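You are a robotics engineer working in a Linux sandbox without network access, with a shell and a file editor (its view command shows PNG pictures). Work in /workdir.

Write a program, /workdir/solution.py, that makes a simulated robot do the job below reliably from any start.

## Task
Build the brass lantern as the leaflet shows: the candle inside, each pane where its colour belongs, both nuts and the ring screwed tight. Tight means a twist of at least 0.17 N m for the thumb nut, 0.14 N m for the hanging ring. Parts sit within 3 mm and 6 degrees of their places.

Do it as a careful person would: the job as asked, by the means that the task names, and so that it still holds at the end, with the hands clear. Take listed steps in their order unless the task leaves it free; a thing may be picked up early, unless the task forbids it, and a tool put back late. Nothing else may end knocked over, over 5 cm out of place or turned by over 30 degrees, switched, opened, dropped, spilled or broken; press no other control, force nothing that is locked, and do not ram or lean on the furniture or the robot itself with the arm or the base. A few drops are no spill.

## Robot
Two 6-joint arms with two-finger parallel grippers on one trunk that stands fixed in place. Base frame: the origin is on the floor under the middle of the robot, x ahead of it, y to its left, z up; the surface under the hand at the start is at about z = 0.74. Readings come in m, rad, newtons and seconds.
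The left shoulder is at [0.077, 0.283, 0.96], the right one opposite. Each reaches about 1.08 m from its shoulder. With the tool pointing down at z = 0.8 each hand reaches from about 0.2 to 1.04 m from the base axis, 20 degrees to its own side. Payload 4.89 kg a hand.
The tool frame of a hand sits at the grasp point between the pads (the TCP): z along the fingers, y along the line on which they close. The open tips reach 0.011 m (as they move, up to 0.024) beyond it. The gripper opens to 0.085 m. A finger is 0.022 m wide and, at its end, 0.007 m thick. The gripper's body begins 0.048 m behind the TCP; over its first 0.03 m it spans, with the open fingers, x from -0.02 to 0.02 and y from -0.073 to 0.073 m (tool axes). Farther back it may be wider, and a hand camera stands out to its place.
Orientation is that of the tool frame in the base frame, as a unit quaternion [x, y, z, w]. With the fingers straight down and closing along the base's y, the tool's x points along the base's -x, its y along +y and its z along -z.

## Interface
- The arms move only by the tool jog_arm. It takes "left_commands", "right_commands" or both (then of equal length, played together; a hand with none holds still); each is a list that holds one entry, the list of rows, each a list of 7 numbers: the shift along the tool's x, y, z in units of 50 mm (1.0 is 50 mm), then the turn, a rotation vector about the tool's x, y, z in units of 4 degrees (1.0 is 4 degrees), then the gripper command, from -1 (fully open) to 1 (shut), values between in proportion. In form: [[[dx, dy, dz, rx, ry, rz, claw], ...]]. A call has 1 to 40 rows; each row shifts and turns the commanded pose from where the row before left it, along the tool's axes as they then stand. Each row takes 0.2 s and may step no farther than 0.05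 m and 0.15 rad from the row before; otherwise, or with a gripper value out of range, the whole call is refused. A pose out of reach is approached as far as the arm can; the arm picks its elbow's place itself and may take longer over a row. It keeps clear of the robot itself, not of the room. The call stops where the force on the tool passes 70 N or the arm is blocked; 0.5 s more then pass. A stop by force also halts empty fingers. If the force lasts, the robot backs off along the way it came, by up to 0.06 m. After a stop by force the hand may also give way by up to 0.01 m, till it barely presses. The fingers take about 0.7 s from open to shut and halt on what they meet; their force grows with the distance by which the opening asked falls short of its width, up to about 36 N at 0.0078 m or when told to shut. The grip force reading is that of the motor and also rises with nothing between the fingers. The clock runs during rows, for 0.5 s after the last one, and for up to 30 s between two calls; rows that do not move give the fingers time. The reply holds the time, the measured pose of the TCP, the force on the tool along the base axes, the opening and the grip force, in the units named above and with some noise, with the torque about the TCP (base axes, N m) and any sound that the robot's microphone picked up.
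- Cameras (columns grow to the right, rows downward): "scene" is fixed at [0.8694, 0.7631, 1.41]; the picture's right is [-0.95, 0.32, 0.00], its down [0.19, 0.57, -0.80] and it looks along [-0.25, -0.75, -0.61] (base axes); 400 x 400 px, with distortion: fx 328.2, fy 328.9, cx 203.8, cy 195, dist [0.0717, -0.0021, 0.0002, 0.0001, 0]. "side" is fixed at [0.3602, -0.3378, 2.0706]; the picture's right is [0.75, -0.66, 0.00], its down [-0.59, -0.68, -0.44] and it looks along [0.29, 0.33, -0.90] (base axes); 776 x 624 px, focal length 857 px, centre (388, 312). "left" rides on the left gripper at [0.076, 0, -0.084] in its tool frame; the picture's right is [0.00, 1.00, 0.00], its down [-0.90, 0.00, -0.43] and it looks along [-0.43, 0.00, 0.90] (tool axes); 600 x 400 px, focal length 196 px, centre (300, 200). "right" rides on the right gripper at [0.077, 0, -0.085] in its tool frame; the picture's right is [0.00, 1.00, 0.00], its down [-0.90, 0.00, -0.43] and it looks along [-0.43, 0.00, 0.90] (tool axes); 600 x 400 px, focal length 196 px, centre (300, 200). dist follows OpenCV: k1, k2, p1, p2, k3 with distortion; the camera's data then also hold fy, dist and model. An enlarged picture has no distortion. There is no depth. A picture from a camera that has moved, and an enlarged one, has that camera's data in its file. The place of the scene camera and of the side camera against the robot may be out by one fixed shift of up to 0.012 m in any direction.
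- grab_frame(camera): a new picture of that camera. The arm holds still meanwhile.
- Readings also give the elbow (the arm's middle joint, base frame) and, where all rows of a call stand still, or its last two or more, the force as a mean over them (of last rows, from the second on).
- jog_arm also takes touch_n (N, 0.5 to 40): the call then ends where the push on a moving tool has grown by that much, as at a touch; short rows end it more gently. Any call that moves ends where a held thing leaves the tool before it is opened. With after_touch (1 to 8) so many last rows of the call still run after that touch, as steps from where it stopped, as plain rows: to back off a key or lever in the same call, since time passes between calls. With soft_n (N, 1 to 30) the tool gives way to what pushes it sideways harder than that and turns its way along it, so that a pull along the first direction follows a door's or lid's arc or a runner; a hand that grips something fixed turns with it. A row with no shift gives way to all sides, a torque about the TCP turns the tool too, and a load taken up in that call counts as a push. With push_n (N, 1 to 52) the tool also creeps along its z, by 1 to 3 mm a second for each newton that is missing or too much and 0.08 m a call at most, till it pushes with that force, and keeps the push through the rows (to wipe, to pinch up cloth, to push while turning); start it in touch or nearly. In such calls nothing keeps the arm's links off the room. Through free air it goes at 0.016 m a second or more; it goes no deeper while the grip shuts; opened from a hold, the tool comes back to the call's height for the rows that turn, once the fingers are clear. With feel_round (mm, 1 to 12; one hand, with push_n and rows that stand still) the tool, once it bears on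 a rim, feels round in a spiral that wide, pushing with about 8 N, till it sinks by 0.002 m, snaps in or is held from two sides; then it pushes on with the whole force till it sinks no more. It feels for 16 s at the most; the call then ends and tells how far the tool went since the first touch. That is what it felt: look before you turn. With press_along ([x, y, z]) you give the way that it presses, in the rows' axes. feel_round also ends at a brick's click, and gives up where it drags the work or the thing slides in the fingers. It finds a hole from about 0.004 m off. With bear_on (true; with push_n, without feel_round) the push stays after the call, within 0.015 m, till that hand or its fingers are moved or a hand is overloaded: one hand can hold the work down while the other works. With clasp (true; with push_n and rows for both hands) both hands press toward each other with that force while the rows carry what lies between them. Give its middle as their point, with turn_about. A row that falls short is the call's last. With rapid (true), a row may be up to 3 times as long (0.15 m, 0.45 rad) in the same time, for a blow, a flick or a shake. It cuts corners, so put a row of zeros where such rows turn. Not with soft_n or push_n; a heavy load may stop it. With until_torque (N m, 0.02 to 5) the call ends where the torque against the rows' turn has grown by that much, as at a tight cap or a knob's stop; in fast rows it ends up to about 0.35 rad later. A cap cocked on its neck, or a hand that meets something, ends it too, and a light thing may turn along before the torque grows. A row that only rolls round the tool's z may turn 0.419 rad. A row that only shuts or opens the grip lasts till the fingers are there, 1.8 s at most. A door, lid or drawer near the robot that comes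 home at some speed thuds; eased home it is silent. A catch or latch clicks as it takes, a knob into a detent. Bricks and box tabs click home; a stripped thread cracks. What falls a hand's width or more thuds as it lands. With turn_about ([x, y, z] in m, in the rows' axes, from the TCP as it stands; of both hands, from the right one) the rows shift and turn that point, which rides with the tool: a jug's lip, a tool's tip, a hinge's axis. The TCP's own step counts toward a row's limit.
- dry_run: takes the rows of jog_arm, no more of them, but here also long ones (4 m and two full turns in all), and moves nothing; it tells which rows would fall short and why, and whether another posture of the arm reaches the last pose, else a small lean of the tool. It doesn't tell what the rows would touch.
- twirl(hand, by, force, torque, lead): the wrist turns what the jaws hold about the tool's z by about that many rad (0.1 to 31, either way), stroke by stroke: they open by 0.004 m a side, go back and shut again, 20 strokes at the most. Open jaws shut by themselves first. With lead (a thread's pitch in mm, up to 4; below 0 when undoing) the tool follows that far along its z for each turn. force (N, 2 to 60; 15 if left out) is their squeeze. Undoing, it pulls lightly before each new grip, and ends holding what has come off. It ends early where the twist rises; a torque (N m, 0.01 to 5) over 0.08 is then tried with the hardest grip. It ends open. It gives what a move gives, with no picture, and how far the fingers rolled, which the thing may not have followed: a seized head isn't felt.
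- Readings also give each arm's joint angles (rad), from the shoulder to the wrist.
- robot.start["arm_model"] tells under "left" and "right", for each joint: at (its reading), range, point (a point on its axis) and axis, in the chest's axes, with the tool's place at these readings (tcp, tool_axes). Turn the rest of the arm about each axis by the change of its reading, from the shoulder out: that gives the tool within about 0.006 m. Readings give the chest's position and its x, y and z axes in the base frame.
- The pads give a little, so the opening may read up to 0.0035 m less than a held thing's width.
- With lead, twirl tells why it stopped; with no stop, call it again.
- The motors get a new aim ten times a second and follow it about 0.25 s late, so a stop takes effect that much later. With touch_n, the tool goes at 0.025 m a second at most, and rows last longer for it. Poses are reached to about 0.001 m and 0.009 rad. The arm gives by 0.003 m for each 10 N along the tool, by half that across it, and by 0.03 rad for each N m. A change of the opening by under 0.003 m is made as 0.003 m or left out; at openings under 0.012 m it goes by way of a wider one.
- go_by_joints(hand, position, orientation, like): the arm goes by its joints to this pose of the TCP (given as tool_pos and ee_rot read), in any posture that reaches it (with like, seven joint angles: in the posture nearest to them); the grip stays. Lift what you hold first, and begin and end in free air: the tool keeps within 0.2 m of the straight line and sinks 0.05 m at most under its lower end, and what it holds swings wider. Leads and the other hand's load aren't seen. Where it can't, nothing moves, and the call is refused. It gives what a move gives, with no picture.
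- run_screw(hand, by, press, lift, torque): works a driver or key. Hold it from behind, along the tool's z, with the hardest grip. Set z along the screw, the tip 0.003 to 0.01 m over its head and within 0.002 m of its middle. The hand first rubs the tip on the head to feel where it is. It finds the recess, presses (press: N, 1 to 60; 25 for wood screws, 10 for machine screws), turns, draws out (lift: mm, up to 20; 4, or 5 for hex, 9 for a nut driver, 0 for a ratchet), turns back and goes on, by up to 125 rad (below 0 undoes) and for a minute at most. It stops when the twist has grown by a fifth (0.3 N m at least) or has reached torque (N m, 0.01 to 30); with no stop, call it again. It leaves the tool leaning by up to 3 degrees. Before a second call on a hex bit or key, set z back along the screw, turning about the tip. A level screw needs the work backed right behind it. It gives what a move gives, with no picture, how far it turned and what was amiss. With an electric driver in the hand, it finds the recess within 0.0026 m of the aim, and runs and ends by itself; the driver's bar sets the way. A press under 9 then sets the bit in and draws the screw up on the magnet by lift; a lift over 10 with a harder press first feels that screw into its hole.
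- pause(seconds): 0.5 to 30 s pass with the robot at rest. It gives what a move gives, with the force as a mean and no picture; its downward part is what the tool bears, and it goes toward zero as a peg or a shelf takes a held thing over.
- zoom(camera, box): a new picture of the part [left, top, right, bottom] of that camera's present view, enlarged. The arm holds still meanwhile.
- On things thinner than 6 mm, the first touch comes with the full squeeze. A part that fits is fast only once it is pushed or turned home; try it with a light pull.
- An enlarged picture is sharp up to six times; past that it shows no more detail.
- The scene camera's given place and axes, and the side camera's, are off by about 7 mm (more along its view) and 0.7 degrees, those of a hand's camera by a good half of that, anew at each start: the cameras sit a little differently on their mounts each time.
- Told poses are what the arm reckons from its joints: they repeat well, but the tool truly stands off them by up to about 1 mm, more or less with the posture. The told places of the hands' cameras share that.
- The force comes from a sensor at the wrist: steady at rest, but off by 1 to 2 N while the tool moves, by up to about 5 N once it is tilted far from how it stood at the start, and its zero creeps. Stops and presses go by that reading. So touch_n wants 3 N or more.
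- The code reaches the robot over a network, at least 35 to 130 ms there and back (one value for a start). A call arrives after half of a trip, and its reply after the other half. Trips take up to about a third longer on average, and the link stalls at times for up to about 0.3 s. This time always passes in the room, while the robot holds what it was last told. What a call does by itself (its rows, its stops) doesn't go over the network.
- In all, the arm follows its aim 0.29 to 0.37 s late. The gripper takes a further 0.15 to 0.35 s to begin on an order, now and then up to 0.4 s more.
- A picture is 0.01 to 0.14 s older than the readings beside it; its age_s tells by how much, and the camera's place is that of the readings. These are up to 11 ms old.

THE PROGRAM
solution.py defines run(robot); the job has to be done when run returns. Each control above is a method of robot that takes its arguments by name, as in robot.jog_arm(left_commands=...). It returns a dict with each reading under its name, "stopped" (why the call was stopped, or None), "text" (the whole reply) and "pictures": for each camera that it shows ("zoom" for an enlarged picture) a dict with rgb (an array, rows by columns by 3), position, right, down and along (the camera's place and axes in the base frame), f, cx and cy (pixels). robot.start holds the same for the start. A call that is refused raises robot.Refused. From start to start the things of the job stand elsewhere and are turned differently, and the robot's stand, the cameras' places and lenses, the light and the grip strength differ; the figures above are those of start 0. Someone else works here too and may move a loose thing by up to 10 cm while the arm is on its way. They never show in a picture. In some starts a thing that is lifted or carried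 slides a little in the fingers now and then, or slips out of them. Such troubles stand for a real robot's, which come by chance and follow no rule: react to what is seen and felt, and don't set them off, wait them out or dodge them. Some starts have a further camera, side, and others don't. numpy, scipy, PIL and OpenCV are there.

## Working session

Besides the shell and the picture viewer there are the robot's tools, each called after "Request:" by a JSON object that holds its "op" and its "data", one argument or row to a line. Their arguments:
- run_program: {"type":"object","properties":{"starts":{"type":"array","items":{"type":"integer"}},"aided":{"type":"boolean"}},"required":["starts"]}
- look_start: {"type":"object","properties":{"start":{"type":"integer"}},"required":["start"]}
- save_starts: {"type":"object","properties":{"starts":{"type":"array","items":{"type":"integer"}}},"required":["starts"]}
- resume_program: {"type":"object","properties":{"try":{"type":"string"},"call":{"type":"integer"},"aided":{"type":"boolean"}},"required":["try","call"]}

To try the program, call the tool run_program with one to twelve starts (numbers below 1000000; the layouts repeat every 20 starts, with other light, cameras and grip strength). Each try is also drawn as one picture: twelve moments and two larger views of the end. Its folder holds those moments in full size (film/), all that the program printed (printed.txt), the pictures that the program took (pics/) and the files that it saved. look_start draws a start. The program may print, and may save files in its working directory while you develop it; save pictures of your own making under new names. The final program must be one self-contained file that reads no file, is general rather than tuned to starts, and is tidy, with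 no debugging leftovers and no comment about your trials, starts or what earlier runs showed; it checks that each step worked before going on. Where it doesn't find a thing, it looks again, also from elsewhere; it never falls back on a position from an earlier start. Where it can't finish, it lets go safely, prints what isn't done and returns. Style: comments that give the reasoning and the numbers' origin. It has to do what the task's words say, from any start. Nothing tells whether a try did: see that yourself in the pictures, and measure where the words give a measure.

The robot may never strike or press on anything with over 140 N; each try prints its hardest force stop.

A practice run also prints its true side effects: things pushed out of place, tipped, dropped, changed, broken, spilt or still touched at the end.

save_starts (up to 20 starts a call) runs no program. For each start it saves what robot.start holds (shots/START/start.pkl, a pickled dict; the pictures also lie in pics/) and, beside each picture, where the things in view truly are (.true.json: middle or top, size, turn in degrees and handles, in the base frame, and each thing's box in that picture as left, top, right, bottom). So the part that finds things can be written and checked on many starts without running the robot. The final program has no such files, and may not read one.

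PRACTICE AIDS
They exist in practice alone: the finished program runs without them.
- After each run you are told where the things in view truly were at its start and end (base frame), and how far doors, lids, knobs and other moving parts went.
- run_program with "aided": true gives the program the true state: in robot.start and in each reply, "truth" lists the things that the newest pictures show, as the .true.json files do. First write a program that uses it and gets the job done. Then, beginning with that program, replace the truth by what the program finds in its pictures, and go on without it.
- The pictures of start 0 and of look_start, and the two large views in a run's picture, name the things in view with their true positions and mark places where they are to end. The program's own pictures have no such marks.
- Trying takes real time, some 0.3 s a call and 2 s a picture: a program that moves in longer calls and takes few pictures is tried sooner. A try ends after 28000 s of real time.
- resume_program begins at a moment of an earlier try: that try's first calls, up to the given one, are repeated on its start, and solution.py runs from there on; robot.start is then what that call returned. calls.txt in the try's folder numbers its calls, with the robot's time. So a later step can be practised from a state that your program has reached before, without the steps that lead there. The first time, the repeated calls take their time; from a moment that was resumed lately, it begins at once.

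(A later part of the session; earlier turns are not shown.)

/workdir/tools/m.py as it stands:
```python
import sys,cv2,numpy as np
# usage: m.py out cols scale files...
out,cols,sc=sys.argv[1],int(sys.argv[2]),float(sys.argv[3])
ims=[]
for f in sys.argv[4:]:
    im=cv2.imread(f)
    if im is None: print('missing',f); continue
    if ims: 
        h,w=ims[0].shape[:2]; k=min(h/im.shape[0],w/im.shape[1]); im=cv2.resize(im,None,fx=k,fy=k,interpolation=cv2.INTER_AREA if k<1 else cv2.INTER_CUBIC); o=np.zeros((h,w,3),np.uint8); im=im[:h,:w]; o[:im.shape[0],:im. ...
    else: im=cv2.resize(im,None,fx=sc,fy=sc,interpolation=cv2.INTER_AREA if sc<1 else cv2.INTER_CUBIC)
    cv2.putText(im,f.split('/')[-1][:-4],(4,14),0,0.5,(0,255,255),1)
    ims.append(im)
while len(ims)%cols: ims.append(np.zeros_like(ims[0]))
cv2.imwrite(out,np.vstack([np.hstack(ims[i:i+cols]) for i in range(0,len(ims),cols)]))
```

Request:
{"op": "run_program", "data": {
  "starts": [135,143,148,152]
}}

```text
start 135: the program ran to its end; ended at 1030 s after 503 calls; force stops 0; side effects: none; picture: runs/020_start135/film.png
truly, at the start (base frame, m): lantern frame middle [0.593, 0.124, 0.814], turned -85.0 degrees; green pane middle [0.739, 0.393, 0.802], turned -94.0 degrees; red pane middle [0.734, 0.319, 0.802], turned -94.0 degrees; blue pane middle [0.728, 0.244, 0.802], turned -94.0 degrees; red pane middle [0.734, -0.075, 0.802], turned -78.0 degrees; blue pane middle [0.749, -0.149, 0.802], turned -78.0 degrees; green pane middle [0.765, -0.222, 0.802], turned -78.0 degrees; pillar candle middle [0.767, 0.069, 0.776], turned 164.0 degrees; lantern roof middle [0.561, -0.276, 0.781], turned 173.0 degrees; thumb nut middle [0.611, 0.305, 0.755], turned 51.0 degrees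; thumb nut middle [0.595, 0.252, 0.755], turned 99.0 degrees; hanging ring middle [0.587, -0.041, 0.748], turned -43.0 degrees; pane rack middle [0.734, 0.319, 0.753], turned -94.0 degrees; pane rack middle [0.749, -0.149, 0.753], turned -78.0 degrees
truly, at the end (base frame, m): lantern frame middle [0.594, 0.124, 0.814], turned -86.0 degrees; green pane middle [0.644, 0.129, 0.818], turned 94.0 degrees; red pane middle [0.565, 0.166, 0.818], turned -146.0 degrees; blue pane middle [0.616, 0.17, 0.818], turned 154.0 degrees; red pane middle [0.622, 0.083, 0.818], turned 34.0 degrees; blue pane middle [0.573, 0.079, 0.818], turned -25.0 degrees; green pane middle [0.543, 0.12, 0.818], turned 95.0 degrees; pillar candle middle [0.594, 0.125, 0.8], turned 153.0 degrees; lantern roof middle [0.594, 0.125, 0.915], turned -85.0 degrees; thumb nut middle [0.6, 0.045, 0.892], turned -69.0 degrees; thumb nut middle [0.587, 0.204, 0.892], turned 117.0 degrees; hanging ring middle [0.594, 0.125, 0.972], turned 34.0 degrees
The nut took 0.23 N m (0.17 is asked).
The nut took 0.20 N m (0.17 is asked).
The ring took 0.33 N m (0.14 is asked).
The lantern is built.

start 143: the program ran to its end; ended at 1126 s after 528 calls; force stops 0; side effects: none; picture: runs/020_start143/film.png
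truly, at the start (base frame, m): lantern frame middle [0.805, 0.003, 0.814], turned -91.0 degrees; green pane middle [0.759, 0.38, 0.802], turned -102.0 degrees; red pane middle [0.743, 0.307, 0.802], turned -102.0 degrees; blue pane middle [0.727, 0.233, 0.802], turned -102.0 degrees; red pane middle [0.818, -0.195, 0.802], turned -68.0 degrees; blue pane middle [0.846, -0.265, 0.802], turned -68.0 degrees; green pane middle [0.874, -0.335, 0.802], turned -68.0 degrees; pillar candle middle [0.615, 0.066, 0.776], turned -38.0 degrees; lantern roof middle [0.664, -0.298, 0.781], turned -119.0 degrees; thumb nut middle [0.85, 0.148, 0.755], turned -96.0 degrees; thumb nut middle [0.617, 0.151, 0.755], turned 112.0 degrees; hanging ring middle [0.626, -0.05, 0.748], turned 13.0 degrees; pane rack middle [0.743, 0.307, 0.753], turned -102.0 degrees; pane rack middle [0.846, -0.265, 0.753], turned -68.0 degrees
truly, at the end (base frame, m): lantern frame middle [0.804, 0.003, 0.814], turned -91.0 degrees; green pane middle [0.754, 0.003, 0.818], turned 89.0 degrees; red pane middle [0.78, 0.046, 0.818], turned -151.0 degrees; blue pane middle [0.83, 0.045, 0.818], turned 149.0 degrees; red pane middle [0.829, -0.041, 0.818], turned 29.0 degrees; blue pane middle [0.778, -0.041, 0.818], turned -31.0 degrees; green pane middle [0.855, 0.002, 0.818], turned 89.0 degrees; pillar candle middle [0.804, 0.003, 0.8], turned -54.0 degrees; lantern roof middle [0.804, 0.003, 0.915], turned -91.0 degrees; thumb nut middle [0.803, -0.077, 0.892], turned -90.0 degrees; thumb nut middle [0.806, 0.083, 0.892], turned 28.0 degrees; hanging ring middle [0.804, 0.003, 0.972], turned 14.0 degrees
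Looking again, because the green pane is not where it was.
Looking again, because the left hand closed to 0.0 mm instead of 24 mm.
The nut took 0.32 N m (0.17 is asked).
The nut took 0.30 N m (0.17 is asked).
The ring took 0.24 N m (0.14 is asked).
The lantern is built.

start 148: the program ran to its end; ended at 1022 s after 490 calls; force stops 0; side effects: none; picture: runs/020_start148/film.png
truly, at the start (base frame, m): lantern frame middle [0.747, 0.015, 0.814], turned 23.0 degrees; green pane middle [0.92, 0.345, 0.802], turned -111.0 degrees; red pane middle [0.894, 0.275, 0.802], turned -111.0 degrees; blue pane middle [0.867, 0.204, 0.802], turned -111.0 degrees; red pane middle [0.914, -0.071, 0.802], turned -83.0 degrees; blue pane middle [0.923, -0.145, 0.802], turned -83.0 degrees; green pane middle [0.933, -0.22, 0.802], turned -83.0 degrees; pillar candle middle [0.79, 0.15, 0.776], turned 98.0 degrees; lantern roof middle [0.738, -0.245, 0.781], turned -68.0 degrees; thumb nut middle [0.682, 0.222, 0.755], turned -119.0 degrees; thumb nut middle [0.616, 0.23, 0.755], turned 145.0 degrees; hanging ring middle [0.894, 0.005, 0.748], turned -1.0 degrees; pane rack middle [0.894, 0.275, 0.753], turned -111.0 degrees
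truly, at the end (base frame, m): lantern frame middle [0.748, 0.016, 0.814], turned 23.0 degrees; green pane middle [0.729, 0.063, 0.818], turned -157.0 degrees; red pane middle [0.779, 0.056, 0.818], turned 143.0 degrees; blue pane middle [0.698, 0.022, 0.818], turned 83.0 degrees; red pane middle [0.718, -0.024, 0.818], turned -37.0 degrees; blue pane middle [0.798, 0.011, 0.818], turned -96.0 degrees; green pane middle [0.768, -0.03, 0.818], turned 23.0 degrees; pillar candle middle [0.748, 0.017, 0.8], turned 46.0 degrees; lantern roof middle [0.749, 0.017, 0.915], turned 23.0 degrees; thumb nut middle [0.675, -0.015, 0.892], turned -133.0 degrees; thumb nut middle [0.822, 0.048, 0.892], turned 130.0 degrees; hanging ring middle [0.749, 0.017, 0.972], turned 145.0 degrees
The nut took 0.35 N m (0.17 is asked).
The nut took 0.40 N m (0.17 is asked).
The ring took 0.25 N m (0.14 is asked).
The lantern is built.

start 152: the program ran to its end; ended at 1066 s after 504 calls; force stops 0; side effects: none; picture: runs/020_start152/film.png
truly, at the start (base frame, m): lantern frame middle [0.691, 0.047, 0.814], turned -88.0 degrees; green pane middle [0.793, 0.399, 0.802], turned -99.0 degrees; red pane middle [0.782, 0.325, 0.802], turned -99.0 degrees; blue pane middle [0.77, 0.251, 0.802], turned -99.0 degrees; red pane middle [0.693, -0.187, 0.802], turned -79.0 degrees; blue pane middle [0.707, -0.261, 0.802], turned -79.0 degrees; green pane middle [0.721, -0.335, 0.802], turned -79.0 degrees; pillar candle middle [0.568, 0.022, 0.776], turned 98.0 degrees; lantern roof middle [0.565, -0.214, 0.781], turned 94.0 degrees; thumb nut middle [0.68, 0.331, 0.755], turned -100.0 degrees; thumb nut middle [0.572, 0.144, 0.755], turned 101.0 degrees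; hanging ring middle [0.738, -0.096, 0.748], turned 114.0 degrees; pane rack middle [0.707, -0.261, 0.753], turned -79.0 degrees; pane rack middle [0.782, 0.325, 0.753], turned -99.0 degrees
truly, at the end (base frame, m): lantern frame middle [0.691, 0.048, 0.814], turned -88.0 degrees; green pane middle [0.742, 0.051, 0.818], turned 92.0 degrees; red pane middle [0.665, 0.091, 0.818], turned -148.0 degrees; blue pane middle [0.714, 0.092, 0.818], turned 152.0 degrees; red pane middle [0.718, 0.006, 0.818], turned 32.0 degrees; blue pane middle [0.668, 0.003, 0.818], turned -28.0 degrees; green pane middle [0.641, 0.047, 0.818], turned 92.0 degrees; pillar candle middle [0.691, 0.049, 0.8], turned 25.0 degrees; lantern roof middle [0.691, 0.048, 0.915], turned 92.0 degrees; thumb nut middle [0.688, 0.128, 0.892], turned 166.0 degrees; thumb nut middle [0.694, -0.032, 0.892], turned 29.0 degrees; hanging ring middle [0.691, 0.048, 0.972], turned -148.0 degrees
Looking again, because the left hand closed to 0.0 mm instead of 24 mm.
The nut took 0.28 N m (0.17 is asked).
The nut took 0.29 N m (0.17 is asked).
The ring took 0.24 N m (0.14 is asked).
The lantern is built.
```

```bash
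cd /workdir; cp solution.py old/final_020.py; cp -r src old/src_run020
```

```text
(no output)
```

View /workdir/runs/020_start135/film.png

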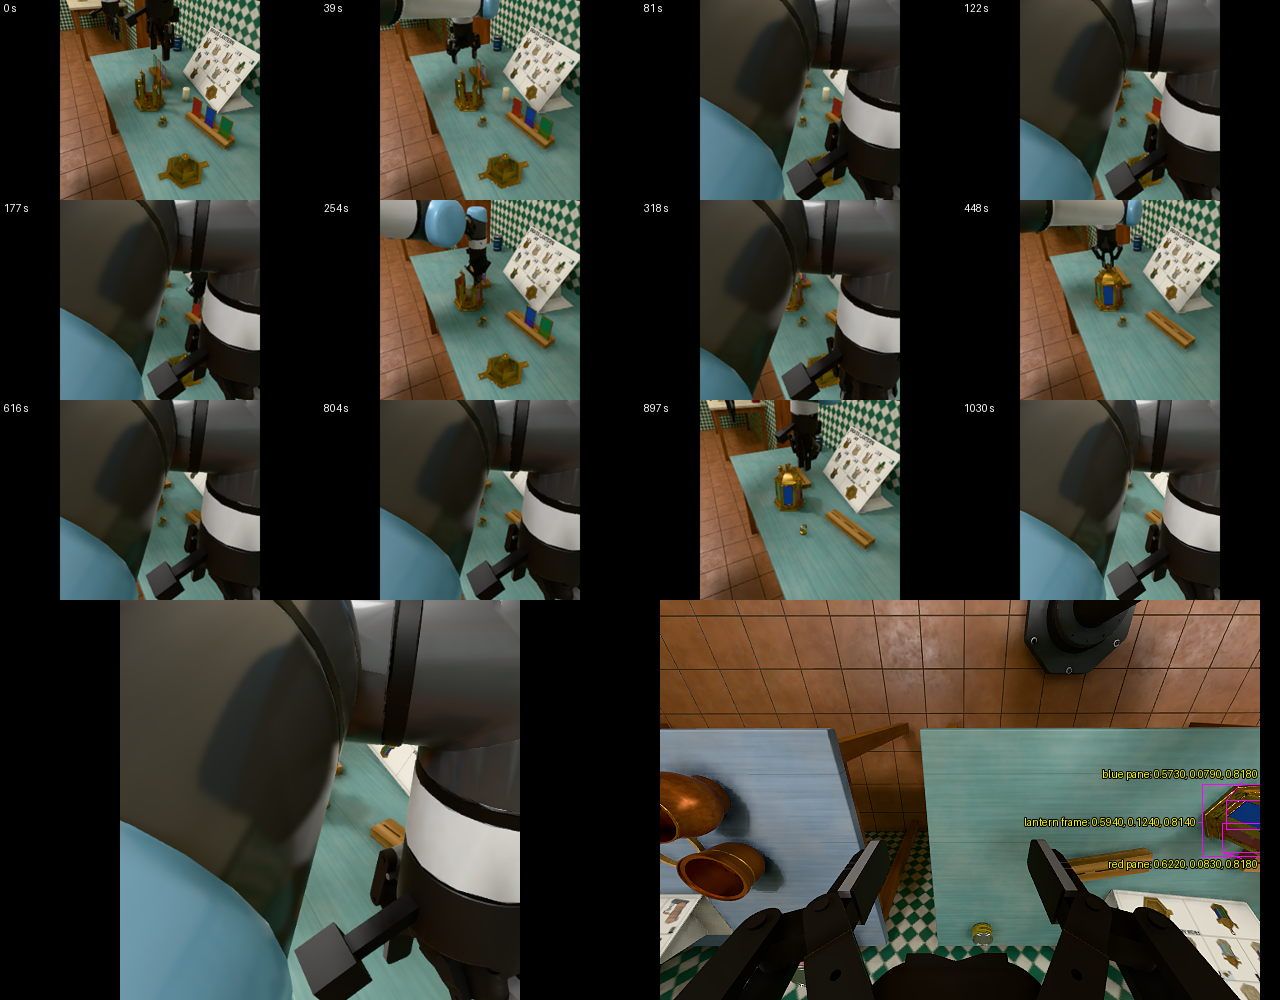

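Request:
{"op": "run_program", "data": {
  "starts": [201,222,245,266,290,313,334,357,379,404,418,435]
}}

```text
start 201: the program ran to its end; ended at 975 s after 461 calls; force stops 0; side effects: none; picture: runs/021_start201/film.png
truly, at the start (base frame, m): lantern frame middle [0.689, 0.058, 0.814], turned 4.0 degrees; green pane middle [0.754, 0.342, 0.802], turned -69.0 degrees; red pane middle [0.781, 0.272, 0.802], turned -69.0 degrees; blue pane middle [0.808, 0.202, 0.802], turned -69.0 degrees; red pane middle [0.783, -0.107, 0.802], turned -73.0 degrees; blue pane middle [0.805, -0.178, 0.802], turned -73.0 degrees; green pane middle [0.827, -0.25, 0.802], turned -73.0 degrees; pillar candle middle [0.538, 0.215, 0.776], turned 173.0 degrees; lantern roof middle [0.632, -0.198, 0.781], turned 179.0 degrees; thumb nut middle [0.609, 0.207, 0.755], turned 0.0 degrees; thumb nut middle [0.655, 0.407, 0.755], turned -156.0 degrees; hanging ring middle [0.639, -0.097, 0.748], turned 99.0 degrees; pane rack middle [0.805, -0.178, 0.753], turned -73.0 degrees; pane rack middle [0.781, 0.272, 0.753], turned -69.0 degrees
truly, at the end (base frame, m): lantern frame middle [0.692, 0.059, 0.814], turned 4.0 degrees; green pane middle [0.689, 0.109, 0.818], turned 4.0 degrees; red pane middle [0.734, 0.087, 0.818], turned -56.0 degrees; blue pane middle [0.648, 0.081, 0.818], turned 64.0 degrees; red pane middle [0.651, 0.031, 0.818], turned -56.0 degrees; blue pane middle [0.736, 0.037, 0.818], turned 64.0 degrees; green pane middle [0.695, 0.009, 0.818], turned 4.0 degrees; pillar candle middle [0.692, 0.059, 0.8], turned -168.0 degrees; lantern roof middle [0.693, 0.059, 0.915], turned -176.0 degrees; thumb nut middle [0.772, 0.064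, 0.892], turned -18.0 degrees; thumb nut middle [0.612, 0.054, 0.892], turned 160.0 degrees; hanging ring middle [0.693, 0.059, 0.972], turned 125.0 degrees
The nut took 0.26 N m (0.17 is asked).
The nut took 0.28 N m (0.17 is asked).
The ring took 0.25 N m (0.14 is asked).
The lantern is built.

start 222: the program ran to its end; ended at 1110 s after 568 calls; force stops 0; side effects: none; picture: runs/021_start222/film.png
truly, at the start (base frame, m): lantern frame middle [0.542, 0.104, 0.814], turned 158.0 degrees; green pane middle [0.607, 0.419, 0.802], turned -55.0 degrees; red pane middle [0.65, 0.357, 0.802], turned -55.0 degrees; blue pane middle [0.693, 0.296, 0.802], turned -55.0 degrees; red pane middle [0.731, -0.029, 0.802], turned -95.0 degrees; blue pane middle [0.724, -0.103, 0.802], turned -95.0 degrees; green pane middle [0.718, -0.178, 0.802], turned -95.0 degrees; pillar candle middle [0.748, 0.199, 0.776], turned 179.0 degrees; lantern roof middle [0.634, -0.367, 0.781], turned -98.0 degrees; thumb nut middle [0.76, 0.143, 0.755], turned -74.0 degrees; thumb nut middle [0.446, 0.378, 0.755], turned -94.0 degrees; hanging ring middle [0.631, -0.117, 0.748], turned -76.0 degrees; pane rack middle [0.65, 0.357, 0.753], turned -55.0 degrees; pane rack middle [0.724, -0.103, 0.753], turned -95.0 degrees
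truly, at the end (base frame, m): lantern frame middle [0.54, 0.104, 0.814], turned 157.0 degrees; green pane middle [0.56, 0.15, 0.818], turned -23.0 degrees; red pane middle [0.491, 0.098, 0.818], turned -83.0 degrees; blue pane middle [0.51, 0.143, 0.818], turned 37.0 degrees; red pane middle [0.59, 0.11, 0.818], turned -83.0 degrees; blue pane middle [0.571, 0.064, 0.818], turned -143.0 degrees; green pane middle [0.521, 0.057, 0.818], turned 157.0 degrees; pillar candle middle [0.54, 0.104, 0.8], turned 157.0 degrees; lantern roof middle [0.54, 0.104, 0.915], turned -23.0 degrees; thumb nut middle [0.466, 0.135, 0.892], turned -110.0 degrees; thumb nut middle [0.614, 0.073, 0.892], turned -156.0 degrees; hanging ring middle [0.54, 0.104, 0.972], turned 101.0 degrees; pane rack middle [0.65, 0.357, 0.753], turned -55.0 degrees
Looking again, because the roof is not where it was.
Looking again, because the roof slipped out of the right hand.
Looking again, because the nut slipped out of the left hand.
The nut took 0.37 N m (0.17 is asked).
The nut took 0.35 N m (0.17 is asked).
The ring took 0.26 N m (0.14 is asked).
The lantern is built.

start 245: the program ran to its end; ended at 1110 s after 539 calls; force stops 0; side effects: none; picture: runs/021_start245/film.png
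truly, at the start (base frame, m): lantern frame middle [0.721, -0.056, 0.814], turned -70.0 degrees; green pane middle [0.728, 0.287, 0.802], turned -110.0 degrees; red pane middle [0.702, 0.216, 0.802], turned -110.0 degrees; blue pane middle [0.676, 0.146, 0.802], turned -110.0 degrees; red pane middle [0.761, -0.215, 0.802], turned -94.0 degrees; blue pane middle [0.756, -0.289, 0.802], turned -94.0 degrees; green pane middle [0.751, -0.364, 0.802], turned -94.0 degrees; pillar candle middle [0.541, -0.092, 0.776], turned -68.0 degrees; lantern roof middle [0.612, -0.311, 0.781], turned -82.0 degrees; thumb nut middle [0.859, 0.226, 0.755], turned 161.0 degrees; thumb nut middle [0.538, -0.036, 0.755], turned 111.0 degrees; hanging ring middle [0.777, -0.462, 0.748], turned 62.0 degrees; pane rack middle [0.702, 0.216, 0.753], turned -110.0 degrees; pane rack middle [0.756, -0.289, 0.753], turned -94.0 degrees
truly, at the end (base frame, m): lantern frame middle [0.72, -0.057, 0.814], turned -71.0 degrees; green pane middle [0.672, -0.074, 0.818], turned 109.0 degrees; red pane middle [0.682, -0.025, 0.818], turned -131.0 degrees; blue pane middle [0.73, -0.009, 0.818], turned 169.0 degrees; red pane middle [0.759, -0.09, 0.818], turned -131.0 degrees; blue pane middle [0.711, -0.107, 0.818], turned 169.0 degrees; green pane middle [0.768, -0.041, 0.818], turned -71.0 degrees; pillar candle middle [0.72, -0.057, 0.8], turned -92.0 degrees; lantern roof middle [0.72, -0.058, 0.915], turned -71.0 degrees; thumb nut middle [0.694, 0.018, 0.892], turned 80.0 degrees; thumb nut middle [0.746, -0.133, 0.892], turned 4.0 degrees; hanging ring middle [0.72, -0.058, 0.972], turned 156.0 degrees
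Looking again, because no hand can get at the green pane.
Looking again, because the ring is not where it was.
The nut took 0.38 N m (0.17 is asked).
The nut took 0.37 N m (0.17 is asked).
The ring took 0.24 N m (0.14 is asked).
The lantern is built.

start 266: the program ran to its end; ended at 961 s after 462 calls; force stops 0; side effects: none; picture: runs/021_start266/film.png
truly, at the start (base frame, m): lantern frame middle [0.641, -0.008, 0.814], turned 99.0 degrees; green pane middle [0.63, 0.294, 0.802], turned -68.0 degrees; red pane middle [0.658, 0.225, 0.802], turned -68.0 degrees; blue pane middle [0.687, 0.155, 0.802], turned -68.0 degrees; red pane middle [0.73, -0.192, 0.802], turned -95.0 degrees; blue pane middle [0.723, -0.267, 0.802], turned -95.0 degrees; green pane middle [0.716, -0.341, 0.802], turned -95.0 degrees; pillar candle middle [0.481, 0.182, 0.776], turned 6.0 degrees; lantern roof middle [0.56, -0.354, 0.781], turned 95.0 degrees; thumb nut middle [0.598, 0.418, 0.755], turned 159.0 degrees; thumb nut middle [0.5, 0.028, 0.755], turned -107.0 degrees; hanging ring middle [0.524, -0.142, 0.748], turned -99.0 degrees; pane rack middle [0.658, 0.225, 0.753], turned -68.0 degrees; pane rack middle [0.723, -0.267, 0.753], turned -95.0 degrees; leaflet middle [0.915, -0.069, 0.873], turned -79.0 degrees; brass polish tin middle [1.03, 0.55, 0.795], turned -65.0 degrees
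truly, at the end (base frame, m): lantern frame middle [0.641, -0.008, 0.814], turned 98.0 degrees; green pane middle [0.691, -0.001, 0.818], turned -82.0 degrees; red pane middle [0.61, 0.031, 0.818], turned 38.0 degrees; blue pane middle [0.66, 0.039, 0.818], turned -22.0 degrees; red pane middle [0.673, -0.048, 0.818], turned -142.0 degrees; blue pane middle [0.623, -0.055, 0.818], turned 158.0 degrees; green pane middle [0.592, -0.016, 0.818], turned -82.0 degrees; pillar candle middle [0.641, -0.008, 0.8], turned 0.0 degrees; lantern roof middle [0.642, -0.008, 0.915], turned 98.0 degrees; thumb nut middle [0.63, 0.071, 0.892], turned 55.0 degrees; thumb nut middle [0.653, -0.087, 0.892], turned -73.0 degrees; hanging ring middle [0.642, -0.008, 0.972], turned -142.0 degrees
The nut took 0.35 N m (0.17 is asked).
The nut took 0.31 N m (0.17 is asked).
The ring took 0.23 N m (0.14 is asked).
The lantern is built.

start 290: the program ran to its end; ended at 974 s after 463 calls; force stops 0; side effects: none; picture: runs/021_start290/film.png
truly, at the start (base frame, m): lantern frame middle [0.798, 0.062, 0.814], turned 8.0 degrees; green pane middle [0.733, 0.351, 0.802], turned -82.0 degrees; red pane middle [0.744, 0.277, 0.802], turned -82.0 degrees; blue pane middle [0.754, 0.203, 0.802], turned -82.0 degrees; red pane middle [0.86, -0.124, 0.802], turned -101.0 degrees; blue pane middle [0.845, -0.197, 0.802], turned -101.0 degrees; green pane middle [0.831, -0.271, 0.802], turned -101.0 degrees; pillar candle middle [0.601, -0.019, 0.776], turned -1.0 degrees; lantern roof middle [0.613, -0.334, 0.781], turned 97.0 degrees; thumb nut middle [0.66, -0.08, 0.755], turned 164.0 degrees; thumb nut middle [0.56, 0.136, 0.755], turned 137.0 degrees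; hanging ring middle [0.734, -0.081, 0.748], turned -157.0 degrees; pane rack middle [0.744, 0.277, 0.753], turned -82.0 degrees
truly, at the end (base frame, m): lantern frame middle [0.798, 0.062, 0.814], turned 8.0 degrees; green pane middle [0.791, 0.113, 0.818], turned 8.0 degrees; red pane middle [0.837, 0.093, 0.818], turned -52.0 degrees; blue pane middle [0.844, 0.044, 0.818], turned 68.0 degrees; red pane middle [0.758, 0.032, 0.818], turned 128.0 degrees; blue pane middle [0.751, 0.081, 0.818], turned -112.0 degrees; green pane middle [0.805, 0.013, 0.818], turned -172.0 degrees; pillar candle middle [0.798, 0.062, 0.8], turned 36.0 degrees; lantern roof middle [0.797, 0.062, 0.915], turned -172.0 degrees; thumb nut middle [0.718, 0.051, 0.892], turned 151.0 degrees; thumb nut middle [0.877, 0.074, 0.892], turned 114.0 degrees; hanging ring middle [0.797, 0.062, 0.972], turned 129.0 degrees
The nut took 0.31 N m (0.17 is asked).
The nut took 0.25 N m (0.17 is asked).
The ring took 0.23 N m (0.14 is asked).
The lantern is built.

start 313: the program ran to its end; ended at 1018 s after 491 calls; force stops 0; side effects: none; picture: runs/021_start313/film.png
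truly, at the start (base frame, m): lantern frame middle [0.61, 0.029, 0.814], turned 18.0 degrees; green pane middle [0.634, 0.333, 0.802], turned -91.0 degrees; red pane middle [0.633, 0.258, 0.802], turned -91.0 degrees; blue pane middle [0.632, 0.183, 0.802], turned -91.0 degrees; red pane middle [0.708, -0.149, 0.802], turned -87.0 degrees; blue pane middle [0.712, -0.224, 0.802], turned -87.0 degrees; green pane middle [0.716, -0.299, 0.802], turned -87.0 degrees; pillar candle middle [0.538, 0.22, 0.776], turned 96.0 degrees; lantern roof middle [0.506, -0.388, 0.781], turned 37.0 degrees; thumb nut middle [0.503, 0.294, 0.755], turned -167.0 degrees; thumb nut middle [0.807, 0.267, 0.755], turned 87.0 degrees; hanging ring middle [0.446, -0.003, 0.748], turned 37.0 degrees; pane rack middle [0.712, -0.224, 0.753], turned -87.0 degrees; pane rack middle [0.633, 0.258, 0.753], turned -91.0 degrees; leaflet middle [0.9, -0.038, 0.873], turned -80.0 degrees
truly, at the end (base frame, m): lantern frame middle [0.611, 0.03, 0.814], turned 17.0 degrees; green pane middle [0.597, 0.078, 0.818], turned -163.0 degrees; red pane middle [0.646, 0.066, 0.818], turned -43.0 degrees; blue pane middle [0.563, 0.042, 0.818], turned -103.0 degrees; red pane middle [0.577, -0.006, 0.818], turned 137.0 degrees; blue pane middle [0.66, 0.019, 0.818], turned -103.0 degrees; green pane middle [0.627, -0.018, 0.818], turned 17.0 degrees; pillar candle middle [0.611, 0.031, 0.8], turned 68.0 degrees; lantern roof middle [0.612, 0.031, 0.915], turned 17.0 degrees; thumb nut middle [0.688, 0.054, 0.892], turned 173.0 degrees; thumb nut middle [0.535, 0.006, 0.892], turned 71.0 degrees; hanging ring middle [0.612, 0.031, 0.972], turned 35.0 degrees; pane rack middle [0.633, 0.258, 0.753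], turned -91.0 degrees
The nut took 0.24 N m (0.17 is asked).
The nut took 0.23 N m (0.17 is asked).
The ring took 0.24 N m (0.14 is asked).
The lantern is built.

start 334: the program ran to its end; ended at 979 s after 489 calls; force stops 0; side effects: none; picture: runs/021_start334/film.png
truly, at the start (base frame, m): lantern frame middle [0.514, 0.117, 0.814], turned -171.0 degrees; green pane middle [0.716, 0.39, 0.802], turned -74.0 degrees; red pane middle [0.738, 0.318, 0.802], turned -74.0 degrees; blue pane middle [0.759, 0.246, 0.802], turned -74.0 degrees; red pane middle [0.724, -0.023, 0.802], turned -78.0 degrees; blue pane middle [0.74, -0.097, 0.802], turned -78.0 degrees; green pane middle [0.756, -0.17, 0.802], turned -78.0 degrees; pillar candle middle [0.632, 0.239, 0.776], turned 122.0 degrees; lantern roof middle [0.685, -0.394, 0.781], turned 56.0 degrees; thumb nut middle [0.562, 0.237, 0.755], turned -98.0 degrees; thumb nut middle [0.604, 0.302, 0.755], turned -3.0 degrees; hanging ring middle [0.546, -0.026, 0.748], turned -97.0 degrees; pane rack middle [0.74, -0.097, 0.753], turned -78.0 degrees; pane rack middle [0.738, 0.318, 0.753], turned -74.0 degrees; leaflet middle [0.924, 0.021, 0.873], turned -93.0 degrees
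truly, at the end (base frame, m): lantern frame middle [0.515, 0.117, 0.814], turned -171.0 degrees; green pane middle [0.508, 0.166, 0.818], turned 9.0 degrees; red pane middle [0.476, 0.086, 0.818], turned -51.0 degrees; blue pane middle [0.468, 0.135, 0.818], turned 70.0 degrees; red pane middle [0.554, 0.149, 0.818], turned -51.0 degrees; blue pane middle [0.562, 0.099, 0.818], turned -110.0 degrees; green pane middle [0.524, 0.067, 0.818], turned 9.0 degrees; pillar candle middle [0.514, 0.117, 0.8], turned 131.0 degrees; lantern roof middle [0.516, 0.117, 0.915], turned -171.0 degrees; thumb nut middle [0.594, 0.13, 0.892], turned -64.0 degrees; thumb nut middle [0.436, 0.104, 0.892], turned -31.0 degrees; hanging ring middle [0.516, 0.117, 0.972], turned 129.0 degrees
Looking again, because the red pane slipped out of the left hand.
The nut took 0.30 N m (0.17 is asked).
The nut took 0.29 N m (0.17 is asked).
The ring took 0.48 N m (0.14 is asked).
The lantern is built.

start 357: the program ran to its end; ended at 970 s after 473 calls; force stops 0; side effects: none; picture: runs/021_start357/film.png
truly, at the start (base frame, m): lantern frame middle [0.706, 0.015, 0.814], turned 120.0 degrees; green pane middle [0.778, 0.329, 0.802], turned -122.0 degrees; red pane middle [0.738, 0.265, 0.802], turned -122.0 degrees; blue pane middle [0.698, 0.202, 0.802], turned -122.0 degrees; red pane middle [0.815, -0.204, 0.802], turned -101.0 degrees; blue pane middle [0.8, -0.277, 0.802], turned -101.0 degrees; green pane middle [0.786, -0.351, 0.802], turned -101.0 degrees; pillar candle middle [0.884, 0.167, 0.776], turned 105.0 degrees; lantern roof middle [0.623, -0.396, 0.781], turned -24.0 degrees; thumb nut middle [0.567, -0.018, 0.755], turned -36.0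 degrees; thumb nut middle [0.884, 0.062, 0.755], turned -149.0 degrees; hanging ring middle [0.896, -0.005, 0.748], turned -177.0 degrees; pane rack middle [0.8, -0.277, 0.753], turned -101.0 degrees; pane rack middle [0.738, 0.265, 0.753], turned -122.0 degrees
truly, at the end (base frame, m): lantern frame middle [0.708, 0.014, 0.814], turned 119.0 degrees; green pane middle [0.752, 0.038, 0.818], turned 118.0 degrees; red pane middle [0.665, 0.04, 0.818], turned -121.0 degrees; blue pane middle [0.709, 0.064, 0.818], turned 178.0 degrees; red pane middle [0.751, -0.012, 0.818], turned -121.0 degrees; blue pane middle [0.707, -0.036, 0.818], turned 179.0 degrees; green pane middle [0.664, -0.011, 0.818], turned 119.0 degrees; pillar candle middle [0.707, 0.014, 0.8], turned 117.0 degrees; lantern roof middle [0.708, 0.014, 0.915], turned -61.0 degrees; thumb nut middle [0.746, -0.056, 0.892], turned -135.0 degrees; thumb nut middle [0.669, 0.084, 0.892], turned 170.0 degrees; hanging ring middle [0.708, 0.014, 0.972], turned 59.0 degrees
The nut took 0.36 N m (0.17 is asked).
The nut took 0.36 N m (0.17 is asked).
The ring took 0.24 N m (0.14 is asked).
The lantern is built.

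start 379: the program ran to its end; ended at 1018 s after 497 calls; force stops 0; side effects: none; picture: runs/021_start379/film.png
truly, at the start (base frame, m): lantern frame middle [0.553, 0.074, 0.814], turned 175.0 degrees; green pane middle [0.646, 0.385, 0.802], turned -68.0 degrees; red pane middle [0.674, 0.315, 0.802], turned -68.0 degrees; blue pane middle [0.701, 0.245, 0.802], turned -68.0 degrees; red pane middle [0.675, -0.164, 0.802], turned -108.0 degrees; blue pane middle [0.651, -0.235, 0.802], turned -108.0 degrees; green pane middle [0.628, -0.306, 0.802], turned -108.0 degrees; pillar candle middle [0.51, 0.235, 0.776], turned -86.0 degrees; lantern roof middle [0.47, -0.205, 0.781], turned 173.0 degrees; thumb nut middle [0.526, 0.426, 0.755], turned 34.0 degrees; thumb nut middle [0.457, 0.189, 0.755], turned 111.0 degrees; hanging ring middle [0.459, -0.085, 0.748], turned -89.0 degrees; pane rack middle [0.651, -0.235, 0.753], turned -108.0 degrees; pane rack middle [0.674, 0.315, 0.753], turned -68.0 degrees
truly, at the end (base frame, m): lantern frame middle [0.554, 0.073, 0.814], turned 174.0 degrees; green pane middle [0.56, 0.123, 0.818], turned -6.0 degrees; red pane middle [0.601, 0.094, 0.818], turned -66.0 degrees; blue pane middle [0.514, 0.103, 0.818], turned 54.0 degrees; red pane middle [0.508, 0.052, 0.818], turned -66.0 degrees; blue pane middle [0.595, 0.043, 0.818], turned -126.0 degrees; green pane middle [0.549, 0.023, 0.818], turned 174.0 degrees; pillar candle middle [0.555, 0.073, 0.8], turned -92.0 degrees; lantern roof middle [0.555, 0.073, 0.915], turned 174.0 degrees; thumb nut middle [0.475, 0.082, 0.892], turned -26.0 degrees; thumb nut middle [0.634, 0.065, 0.892], turned 79.0 degrees; hanging ring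 middle [0.555, 0.073, 0.972], turned 40.0 degrees; pane rack middle [0.673, 0.315, 0.753], turned -68.0 degrees
Looking again, because the nut is not where it was.
The nut took 0.38 N m (0.17 is asked).
The nut took 0.34 N m (0.17 is asked).
The ring took 0.25 N m (0.14 is asked).
The lantern is built.

start 404: the program ran to its end; ended at 976 s after 462 calls; force stops 0; side effects: none; picture: runs/021_start404/film.png
truly, at the start (base frame, m): lantern frame middle [0.819, 0.024, 0.814], turned -90.0 degrees; green pane middle [0.784, 0.413, 0.802], turned -69.0 degrees; red pane middle [0.81, 0.343, 0.802], turned -69.0 degrees; blue pane middle [0.836, 0.273, 0.802], turned -69.0 degrees; red pane middle [0.869, -0.166, 0.802], turned -104.0 degrees; blue pane middle [0.851, -0.239, 0.802], turned -104.0 degrees; green pane middle [0.832, -0.312, 0.802], turned -104.0 degrees; pillar candle middle [0.681, 0.07, 0.776], turned 149.0 degrees; lantern roof middle [0.68, -0.27, 0.781], turned -177.0 degrees; thumb nut middle [0.653, 0.145, 0.755], turned -22.0 degrees; thumb nut middle [0.926, 0.276, 0.755], turned 15.0 degrees; hanging ring middle [0.693, 0.002, 0.748], turned 68.0 degrees; pane rack middle [0.81, 0.343, 0.753], turned -69.0 degrees; pane rack middle [0.851, -0.239, 0.753], turned -104.0 degrees
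truly, at the end (base frame, m): lantern frame middle [0.82, 0.024, 0.814], turned -91.0 degrees; green pane middle [0.871, 0.024, 0.818], turned -91.0 degrees; red pane middle [0.796, 0.068, 0.818], turned 29.0 degrees; blue pane middle [0.847, 0.068, 0.818], turned -31.0 degrees; red pane middle [0.844, -0.02, 0.818], turned -151.0 degrees; blue pane middle [0.795, -0.019, 0.818], turned 149.0 degrees; green pane middle [0.771, 0.025, 0.818], turned -91.0 degrees; pillar candle middle [0.82, 0.025, 0.8], turned 132.0 degrees; lantern roof middle [0.82, 0.024, 0.915], turned -91.0 degrees; thumb nut middle [0.819, -0.056, 0.892], turned 4.0 degrees; thumb nut middle [0.822, 0.104, 0.892], turned -86.0 degrees; hanging ring middle [0.82, 0.024, 0.972], turned -44.0 degrees
The nut took 0.36 N m (0.17 is asked).
The nut took 0.32 N m (0.17 is asked).
The ring took 0.25 N m (0.14 is asked).
The lantern is built.

start 418: the program ran to its end; ended at 1125 s after 542 calls; force stops 0; side effects: none; picture: runs/021_start418/film.png
truly, at the start (base frame, m): lantern frame middle [0.798, 0.045, 0.814], turned 178.0 degrees; green pane middle [0.829, 0.338, 0.802], turned -80.0 degrees; red pane middle [0.842, 0.264, 0.802], turned -80.0 degrees; blue pane middle [0.855, 0.191, 0.802], turned -80.0 degrees; red pane middle [0.824, -0.15, 0.802], turned -88.0 degrees; blue pane middle [0.828, -0.225, 0.802], turned -88.0 degrees; green pane middle [0.831, -0.3, 0.802], turned -88.0 degrees; pillar candle middle [0.722, 0.275, 0.776], turned -7.0 degrees; lantern roof middle [0.635, -0.216, 0.781], turned 41.0 degrees; thumb nut middle [0.696, 0.221, 0.755], turned 54.0 degrees; thumb nut middle [0.583, 0.432, 0.755], turned -8.0 degrees; hanging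 ring middle [0.642, -0.016, 0.748], turned 125.0 degrees; pane rack middle [0.828, -0.225, 0.753], turned -88.0 degrees; pane rack middle [0.842, 0.264, 0.753], turned -80.0 degrees
truly, at the end (base frame, m): lantern frame middle [0.798, 0.045, 0.814], turned 178.0 degrees; green pane middle [0.8, 0.095, 0.818], turned -2.0 degrees; red pane middle [0.842, 0.068, 0.818], turned -62.0 degrees; blue pane middle [0.755, 0.071, 0.818], turned 58.0 degrees; red pane middle [0.753, 0.021, 0.818], turned 118.0 degrees; blue pane middle [0.84, 0.018, 0.818], turned -122.0 degrees; green pane middle [0.796, -0.005, 0.818], turned -2.0 degrees; pillar candle middle [0.798, 0.045, 0.8], turned -10.0 degrees; lantern roof middle [0.797, 0.045, 0.915], turned -2.0 degrees; thumb nut middle [0.718, 0.048, 0.892], turned 7.0 degrees; thumb nut middle [0.878, 0.042, 0.892], turned -70.0 degrees; hanging ring middle [0.797, 0.045, 0.972], turned 118.0 degrees
Looking again, because the roof is not where it was.
The nut took 0.30 N m (0.17 is asked).
The nut took 0.29 N m (0.17 is asked).
The ring took 0.25 N m (0.14 is asked).
The lantern is built.

start 435: the program ran to its end; ended at 1043 s after 492 calls; force stops 0; side effects: none; picture: runs/021_start435/film.png
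truly, at the start (base frame, m): lantern frame middle [0.593, 0.124, 0.814], turned -85.0 degrees; green pane middle [0.739, 0.393, 0.802], turned -94.0 degrees; red pane middle [0.734, 0.319, 0.802], turned -94.0 degrees; blue pane middle [0.728, 0.244, 0.802], turned -94.0 degrees; red pane middle [0.734, -0.075, 0.802], turned -78.0 degrees; blue pane middle [0.749, -0.149, 0.802], turned -78.0 degrees; green pane middle [0.765, -0.222, 0.802], turned -78.0 degrees; pillar candle middle [0.767, 0.069, 0.776], turned 164.0 degrees; lantern roof middle [0.561, -0.276, 0.781], turned 173.0 degrees; thumb nut middle [0.611, 0.305, 0.755], turned 51.0 degrees; thumb nut middle [0.595, 0.252, 0.755], turned 99.0 degrees; hanging ring middle [0.587, -0.041, 0.748], turned -43.0 degrees; pane rack middle [0.734, 0.319, 0.753], turned -94.0 degrees; pane rack middle [0.749, -0.149, 0.753], turned -78.0 degrees
truly, at the end (base frame, m): lantern frame middle [0.593, 0.125, 0.814], turned -86.0 degrees; green pane middle [0.644, 0.13, 0.818], turned 94.0 degrees; red pane middle [0.565, 0.167, 0.818], turned -146.0 degrees; blue pane middle [0.616, 0.171, 0.818], turned 154.0 degrees; red pane middle [0.622, 0.085, 0.818], turned 34.0 degrees; blue pane middle [0.572, 0.08, 0.818], turned -26.0 degrees; green pane middle [0.543, 0.122, 0.818], turned 94.0 degrees; pillar candle middle [0.594, 0.126, 0.8], turned 153.0 degrees; lantern roof middle [0.594, 0.126, 0.915], turned -85.0 degrees; thumb nut middle [0.6, 0.046, 0.892], turned -70.0 degrees; thumb nut middle [0.587, 0.205, 0.892], turned 115.0 degrees; hanging ring middle [0.594, 0.126, 0.972], turned 38.0 degrees
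The nut took 0.24 N m (0.17 is asked).
The nut took 0.24 N m (0.17 is asked).
The ring took 0.23 N m (0.14 is asked).
The lantern is built.
```

```bash
cd /workdir; ls runs/021_start245 runs/021_start245/film; ls runs/021_start245/pics | wc -l; ls runs/021_start245/pics | head -8; cat runs/021_start245/printed.txt; ls runs/021_start245/pics/*.png | sed 's/.*\///' | awk -F_ '{printf "%s:%s ", $1, substr($2,1,1)} END{print ""}' | fold -w 200; grep -n "def \|^class " tools/lib.py
```

```text
runs/021_start245:
calls.txt
film
film.png
pics
printed.txt
solution.py

runs/021_start245/film:
00_0s.png
01_40s.png
02_91s.png
03_135s.png
04_197s.png
05_281s.png
06_349s.png
07_495s.png
08_688s.png
09_902s.png
10_1001s.png
11_1110s.png
300
000_left.json
000_left.png
000_right.json
000_right.png
000_scene.json
000_scene.png
000_side.json
000_side.png
Looking again, because no hand can get at the green pane.
Looking again, because the ring is not where it was.
The nut took 0.38 N m (0.17 is asked).
The nut took 0.37 N m (0.17 is asked).
The ring took 0.24 N m (0.14 is asked).
The lantern is built.
000:l 000:r 000:s 000:s 007:l 010:l 012:l 014:l 018:r 020:r 023:r 025:r 030:z 032:z 035:z 039:z 041:z 044:z 049:z 061:z 062:z 063:z 066:z 067:z 068:z 075:z 076:z 082:z 092:z 093:z 094:z 097:z 098:z 09
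9:z 108:z 109:z 114:z 125:z 126:z 127:z 135:z 136:z 141:z 150:z 151:z 152:z 155:z 156:z 157:z 165:z 166:z 174:l 176:l 179:l 181:l 184:r 186:r 188:r 190:r 195:z 204:z 205:z 206:z 210:z 211:z 212:z 220:
z 221:z 226:z 235:z 236:z 237:z 245:z 246:z 251:z 261:z 262:z 263:z 266:z 267:z 268:z 275:z 276:z 280:z 283:z 293:z 294:z 295:z 298:z 299:z 300:z 305:z 306:z 311:z 320:z 321:z 322:z 325:z 326:z 327:z 
333:z 334:z 338:z 378:z 382:z 383:z 388:z 396:z 397:z 398:z 403:z 404:z 405:z 409:z 410:z 411:z 417:z 418:z 421:z 459:z 463:z 464:z 468:z 474:z 478:z 492:z 499:l 501:l 503:l 505:l 510:r 512:r 514:r 51
6:r 520:z 529:z 530:z 531:z 534:z 535:z 536:z 540:z 541:z 542:z 547:z 548:z 552:z 585:z 589:z 590:z 
5:class FakeHand:
6:    def __init__(s,side,width=.085,mount=None): s.side=side; s.width=width; s.mount=told_mount(side) if mount is None else mount
7:def loadview(f,hand):
9:def draw(view,items,scale=1.5,gain=1.2):
15:def sheet(ims,out,cols=2):
19:def show(T): return f'{T[:3,3]*1000} {np.degrees(rotvec(T))}'
20:def load(f):
23:def crop(v,point,half=40,scale=8,items=()):
27:def rundir(s): return sorted(glob.glob(f'/workdir/runs/01[01]_start{s}'))[0]
28:def load_all(s):
34:exec(open('/workdir/src/z_dev.py').read().split('def truth_things')[1].join(['def truth_things','']))
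35:def TRACE(*a): pass
```

```bash
cd /workdir; P=runs/021_start245/pics; python tools/m.py v/a.png 2 1.0 $P/012_left.png $P/179_left.png $P/020_right.png $P/186_right.png $P/141_zoom.png $P/195_zoom.png; sed -n 140,200p runs/021_start245/calls.txt | tr '\n' ';'
```

```text
140 279.5 s jog_arm;141 280.8 s jog_arm;142 284.7 s jog_arm;143 288.0 s jog_arm;144 289.9 s jog_arm;145 291.6 s jog_arm;146 291.6 s grab_frame;147 293.8 s jog_arm;148 293.8 s grab_frame;149 296.3 s jog_arm;150 296.4 s grab_frame;151 298.5 s jog_arm;152 298.6 s grab_frame;153 301.5 s jog_arm;154 303.4 s jog_arm;155 303.4 s grab_frame;156 305.7 s jog_arm;157 305.8 s grab_frame;158 308.7 s jog_arm;159 308.7 s grab_frame;160 310.8 s jog_arm;161 310.9 s grab_frame;162 314.2 s jog_arm;163 321.7 s jog_arm;164 326.0 s jog_arm;165 326.0 s zoom;166 329.8 s jog_arm;167 331.3 s jog_arm;168 332.8 s jog_arm;169 335.1 s jog_arm;170 338.1 s jog_arm;171 343.3 s jog_arm;172 345.6 s jog_arm;173 345.7 s zoom;174 346.1 s zoom;175 346.4 s zoom;176 347.6 s jog_arm;177 349.3 s jog_arm;178 349.4 s zoom;179 349.7 s zoom;180 350.0 s zoom;181 351.3 s jog_arm;182 353.0 s jog_arm;183 357.7 s jog_arm;184 359.8 s jog_arm;185 361.4 s jog_arm;186 362.7 s jog_arm;187 365.0 s jog_arm;188 365.1 s zoom;189 365.4 s zoom;190 367.1 s jog_arm;191 372.2 s jog_arm;192 378.1 s jog_arm;193 378.1 s zoom;194 381.7 s jog_arm;195 383.0 s jog_arm;196 384.6 s jog_arm;197 386.9 s jog_arm;198 390.8 s jog_arm;199 395.3 s jog_arm;200 397.6 s jog_arm;
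```

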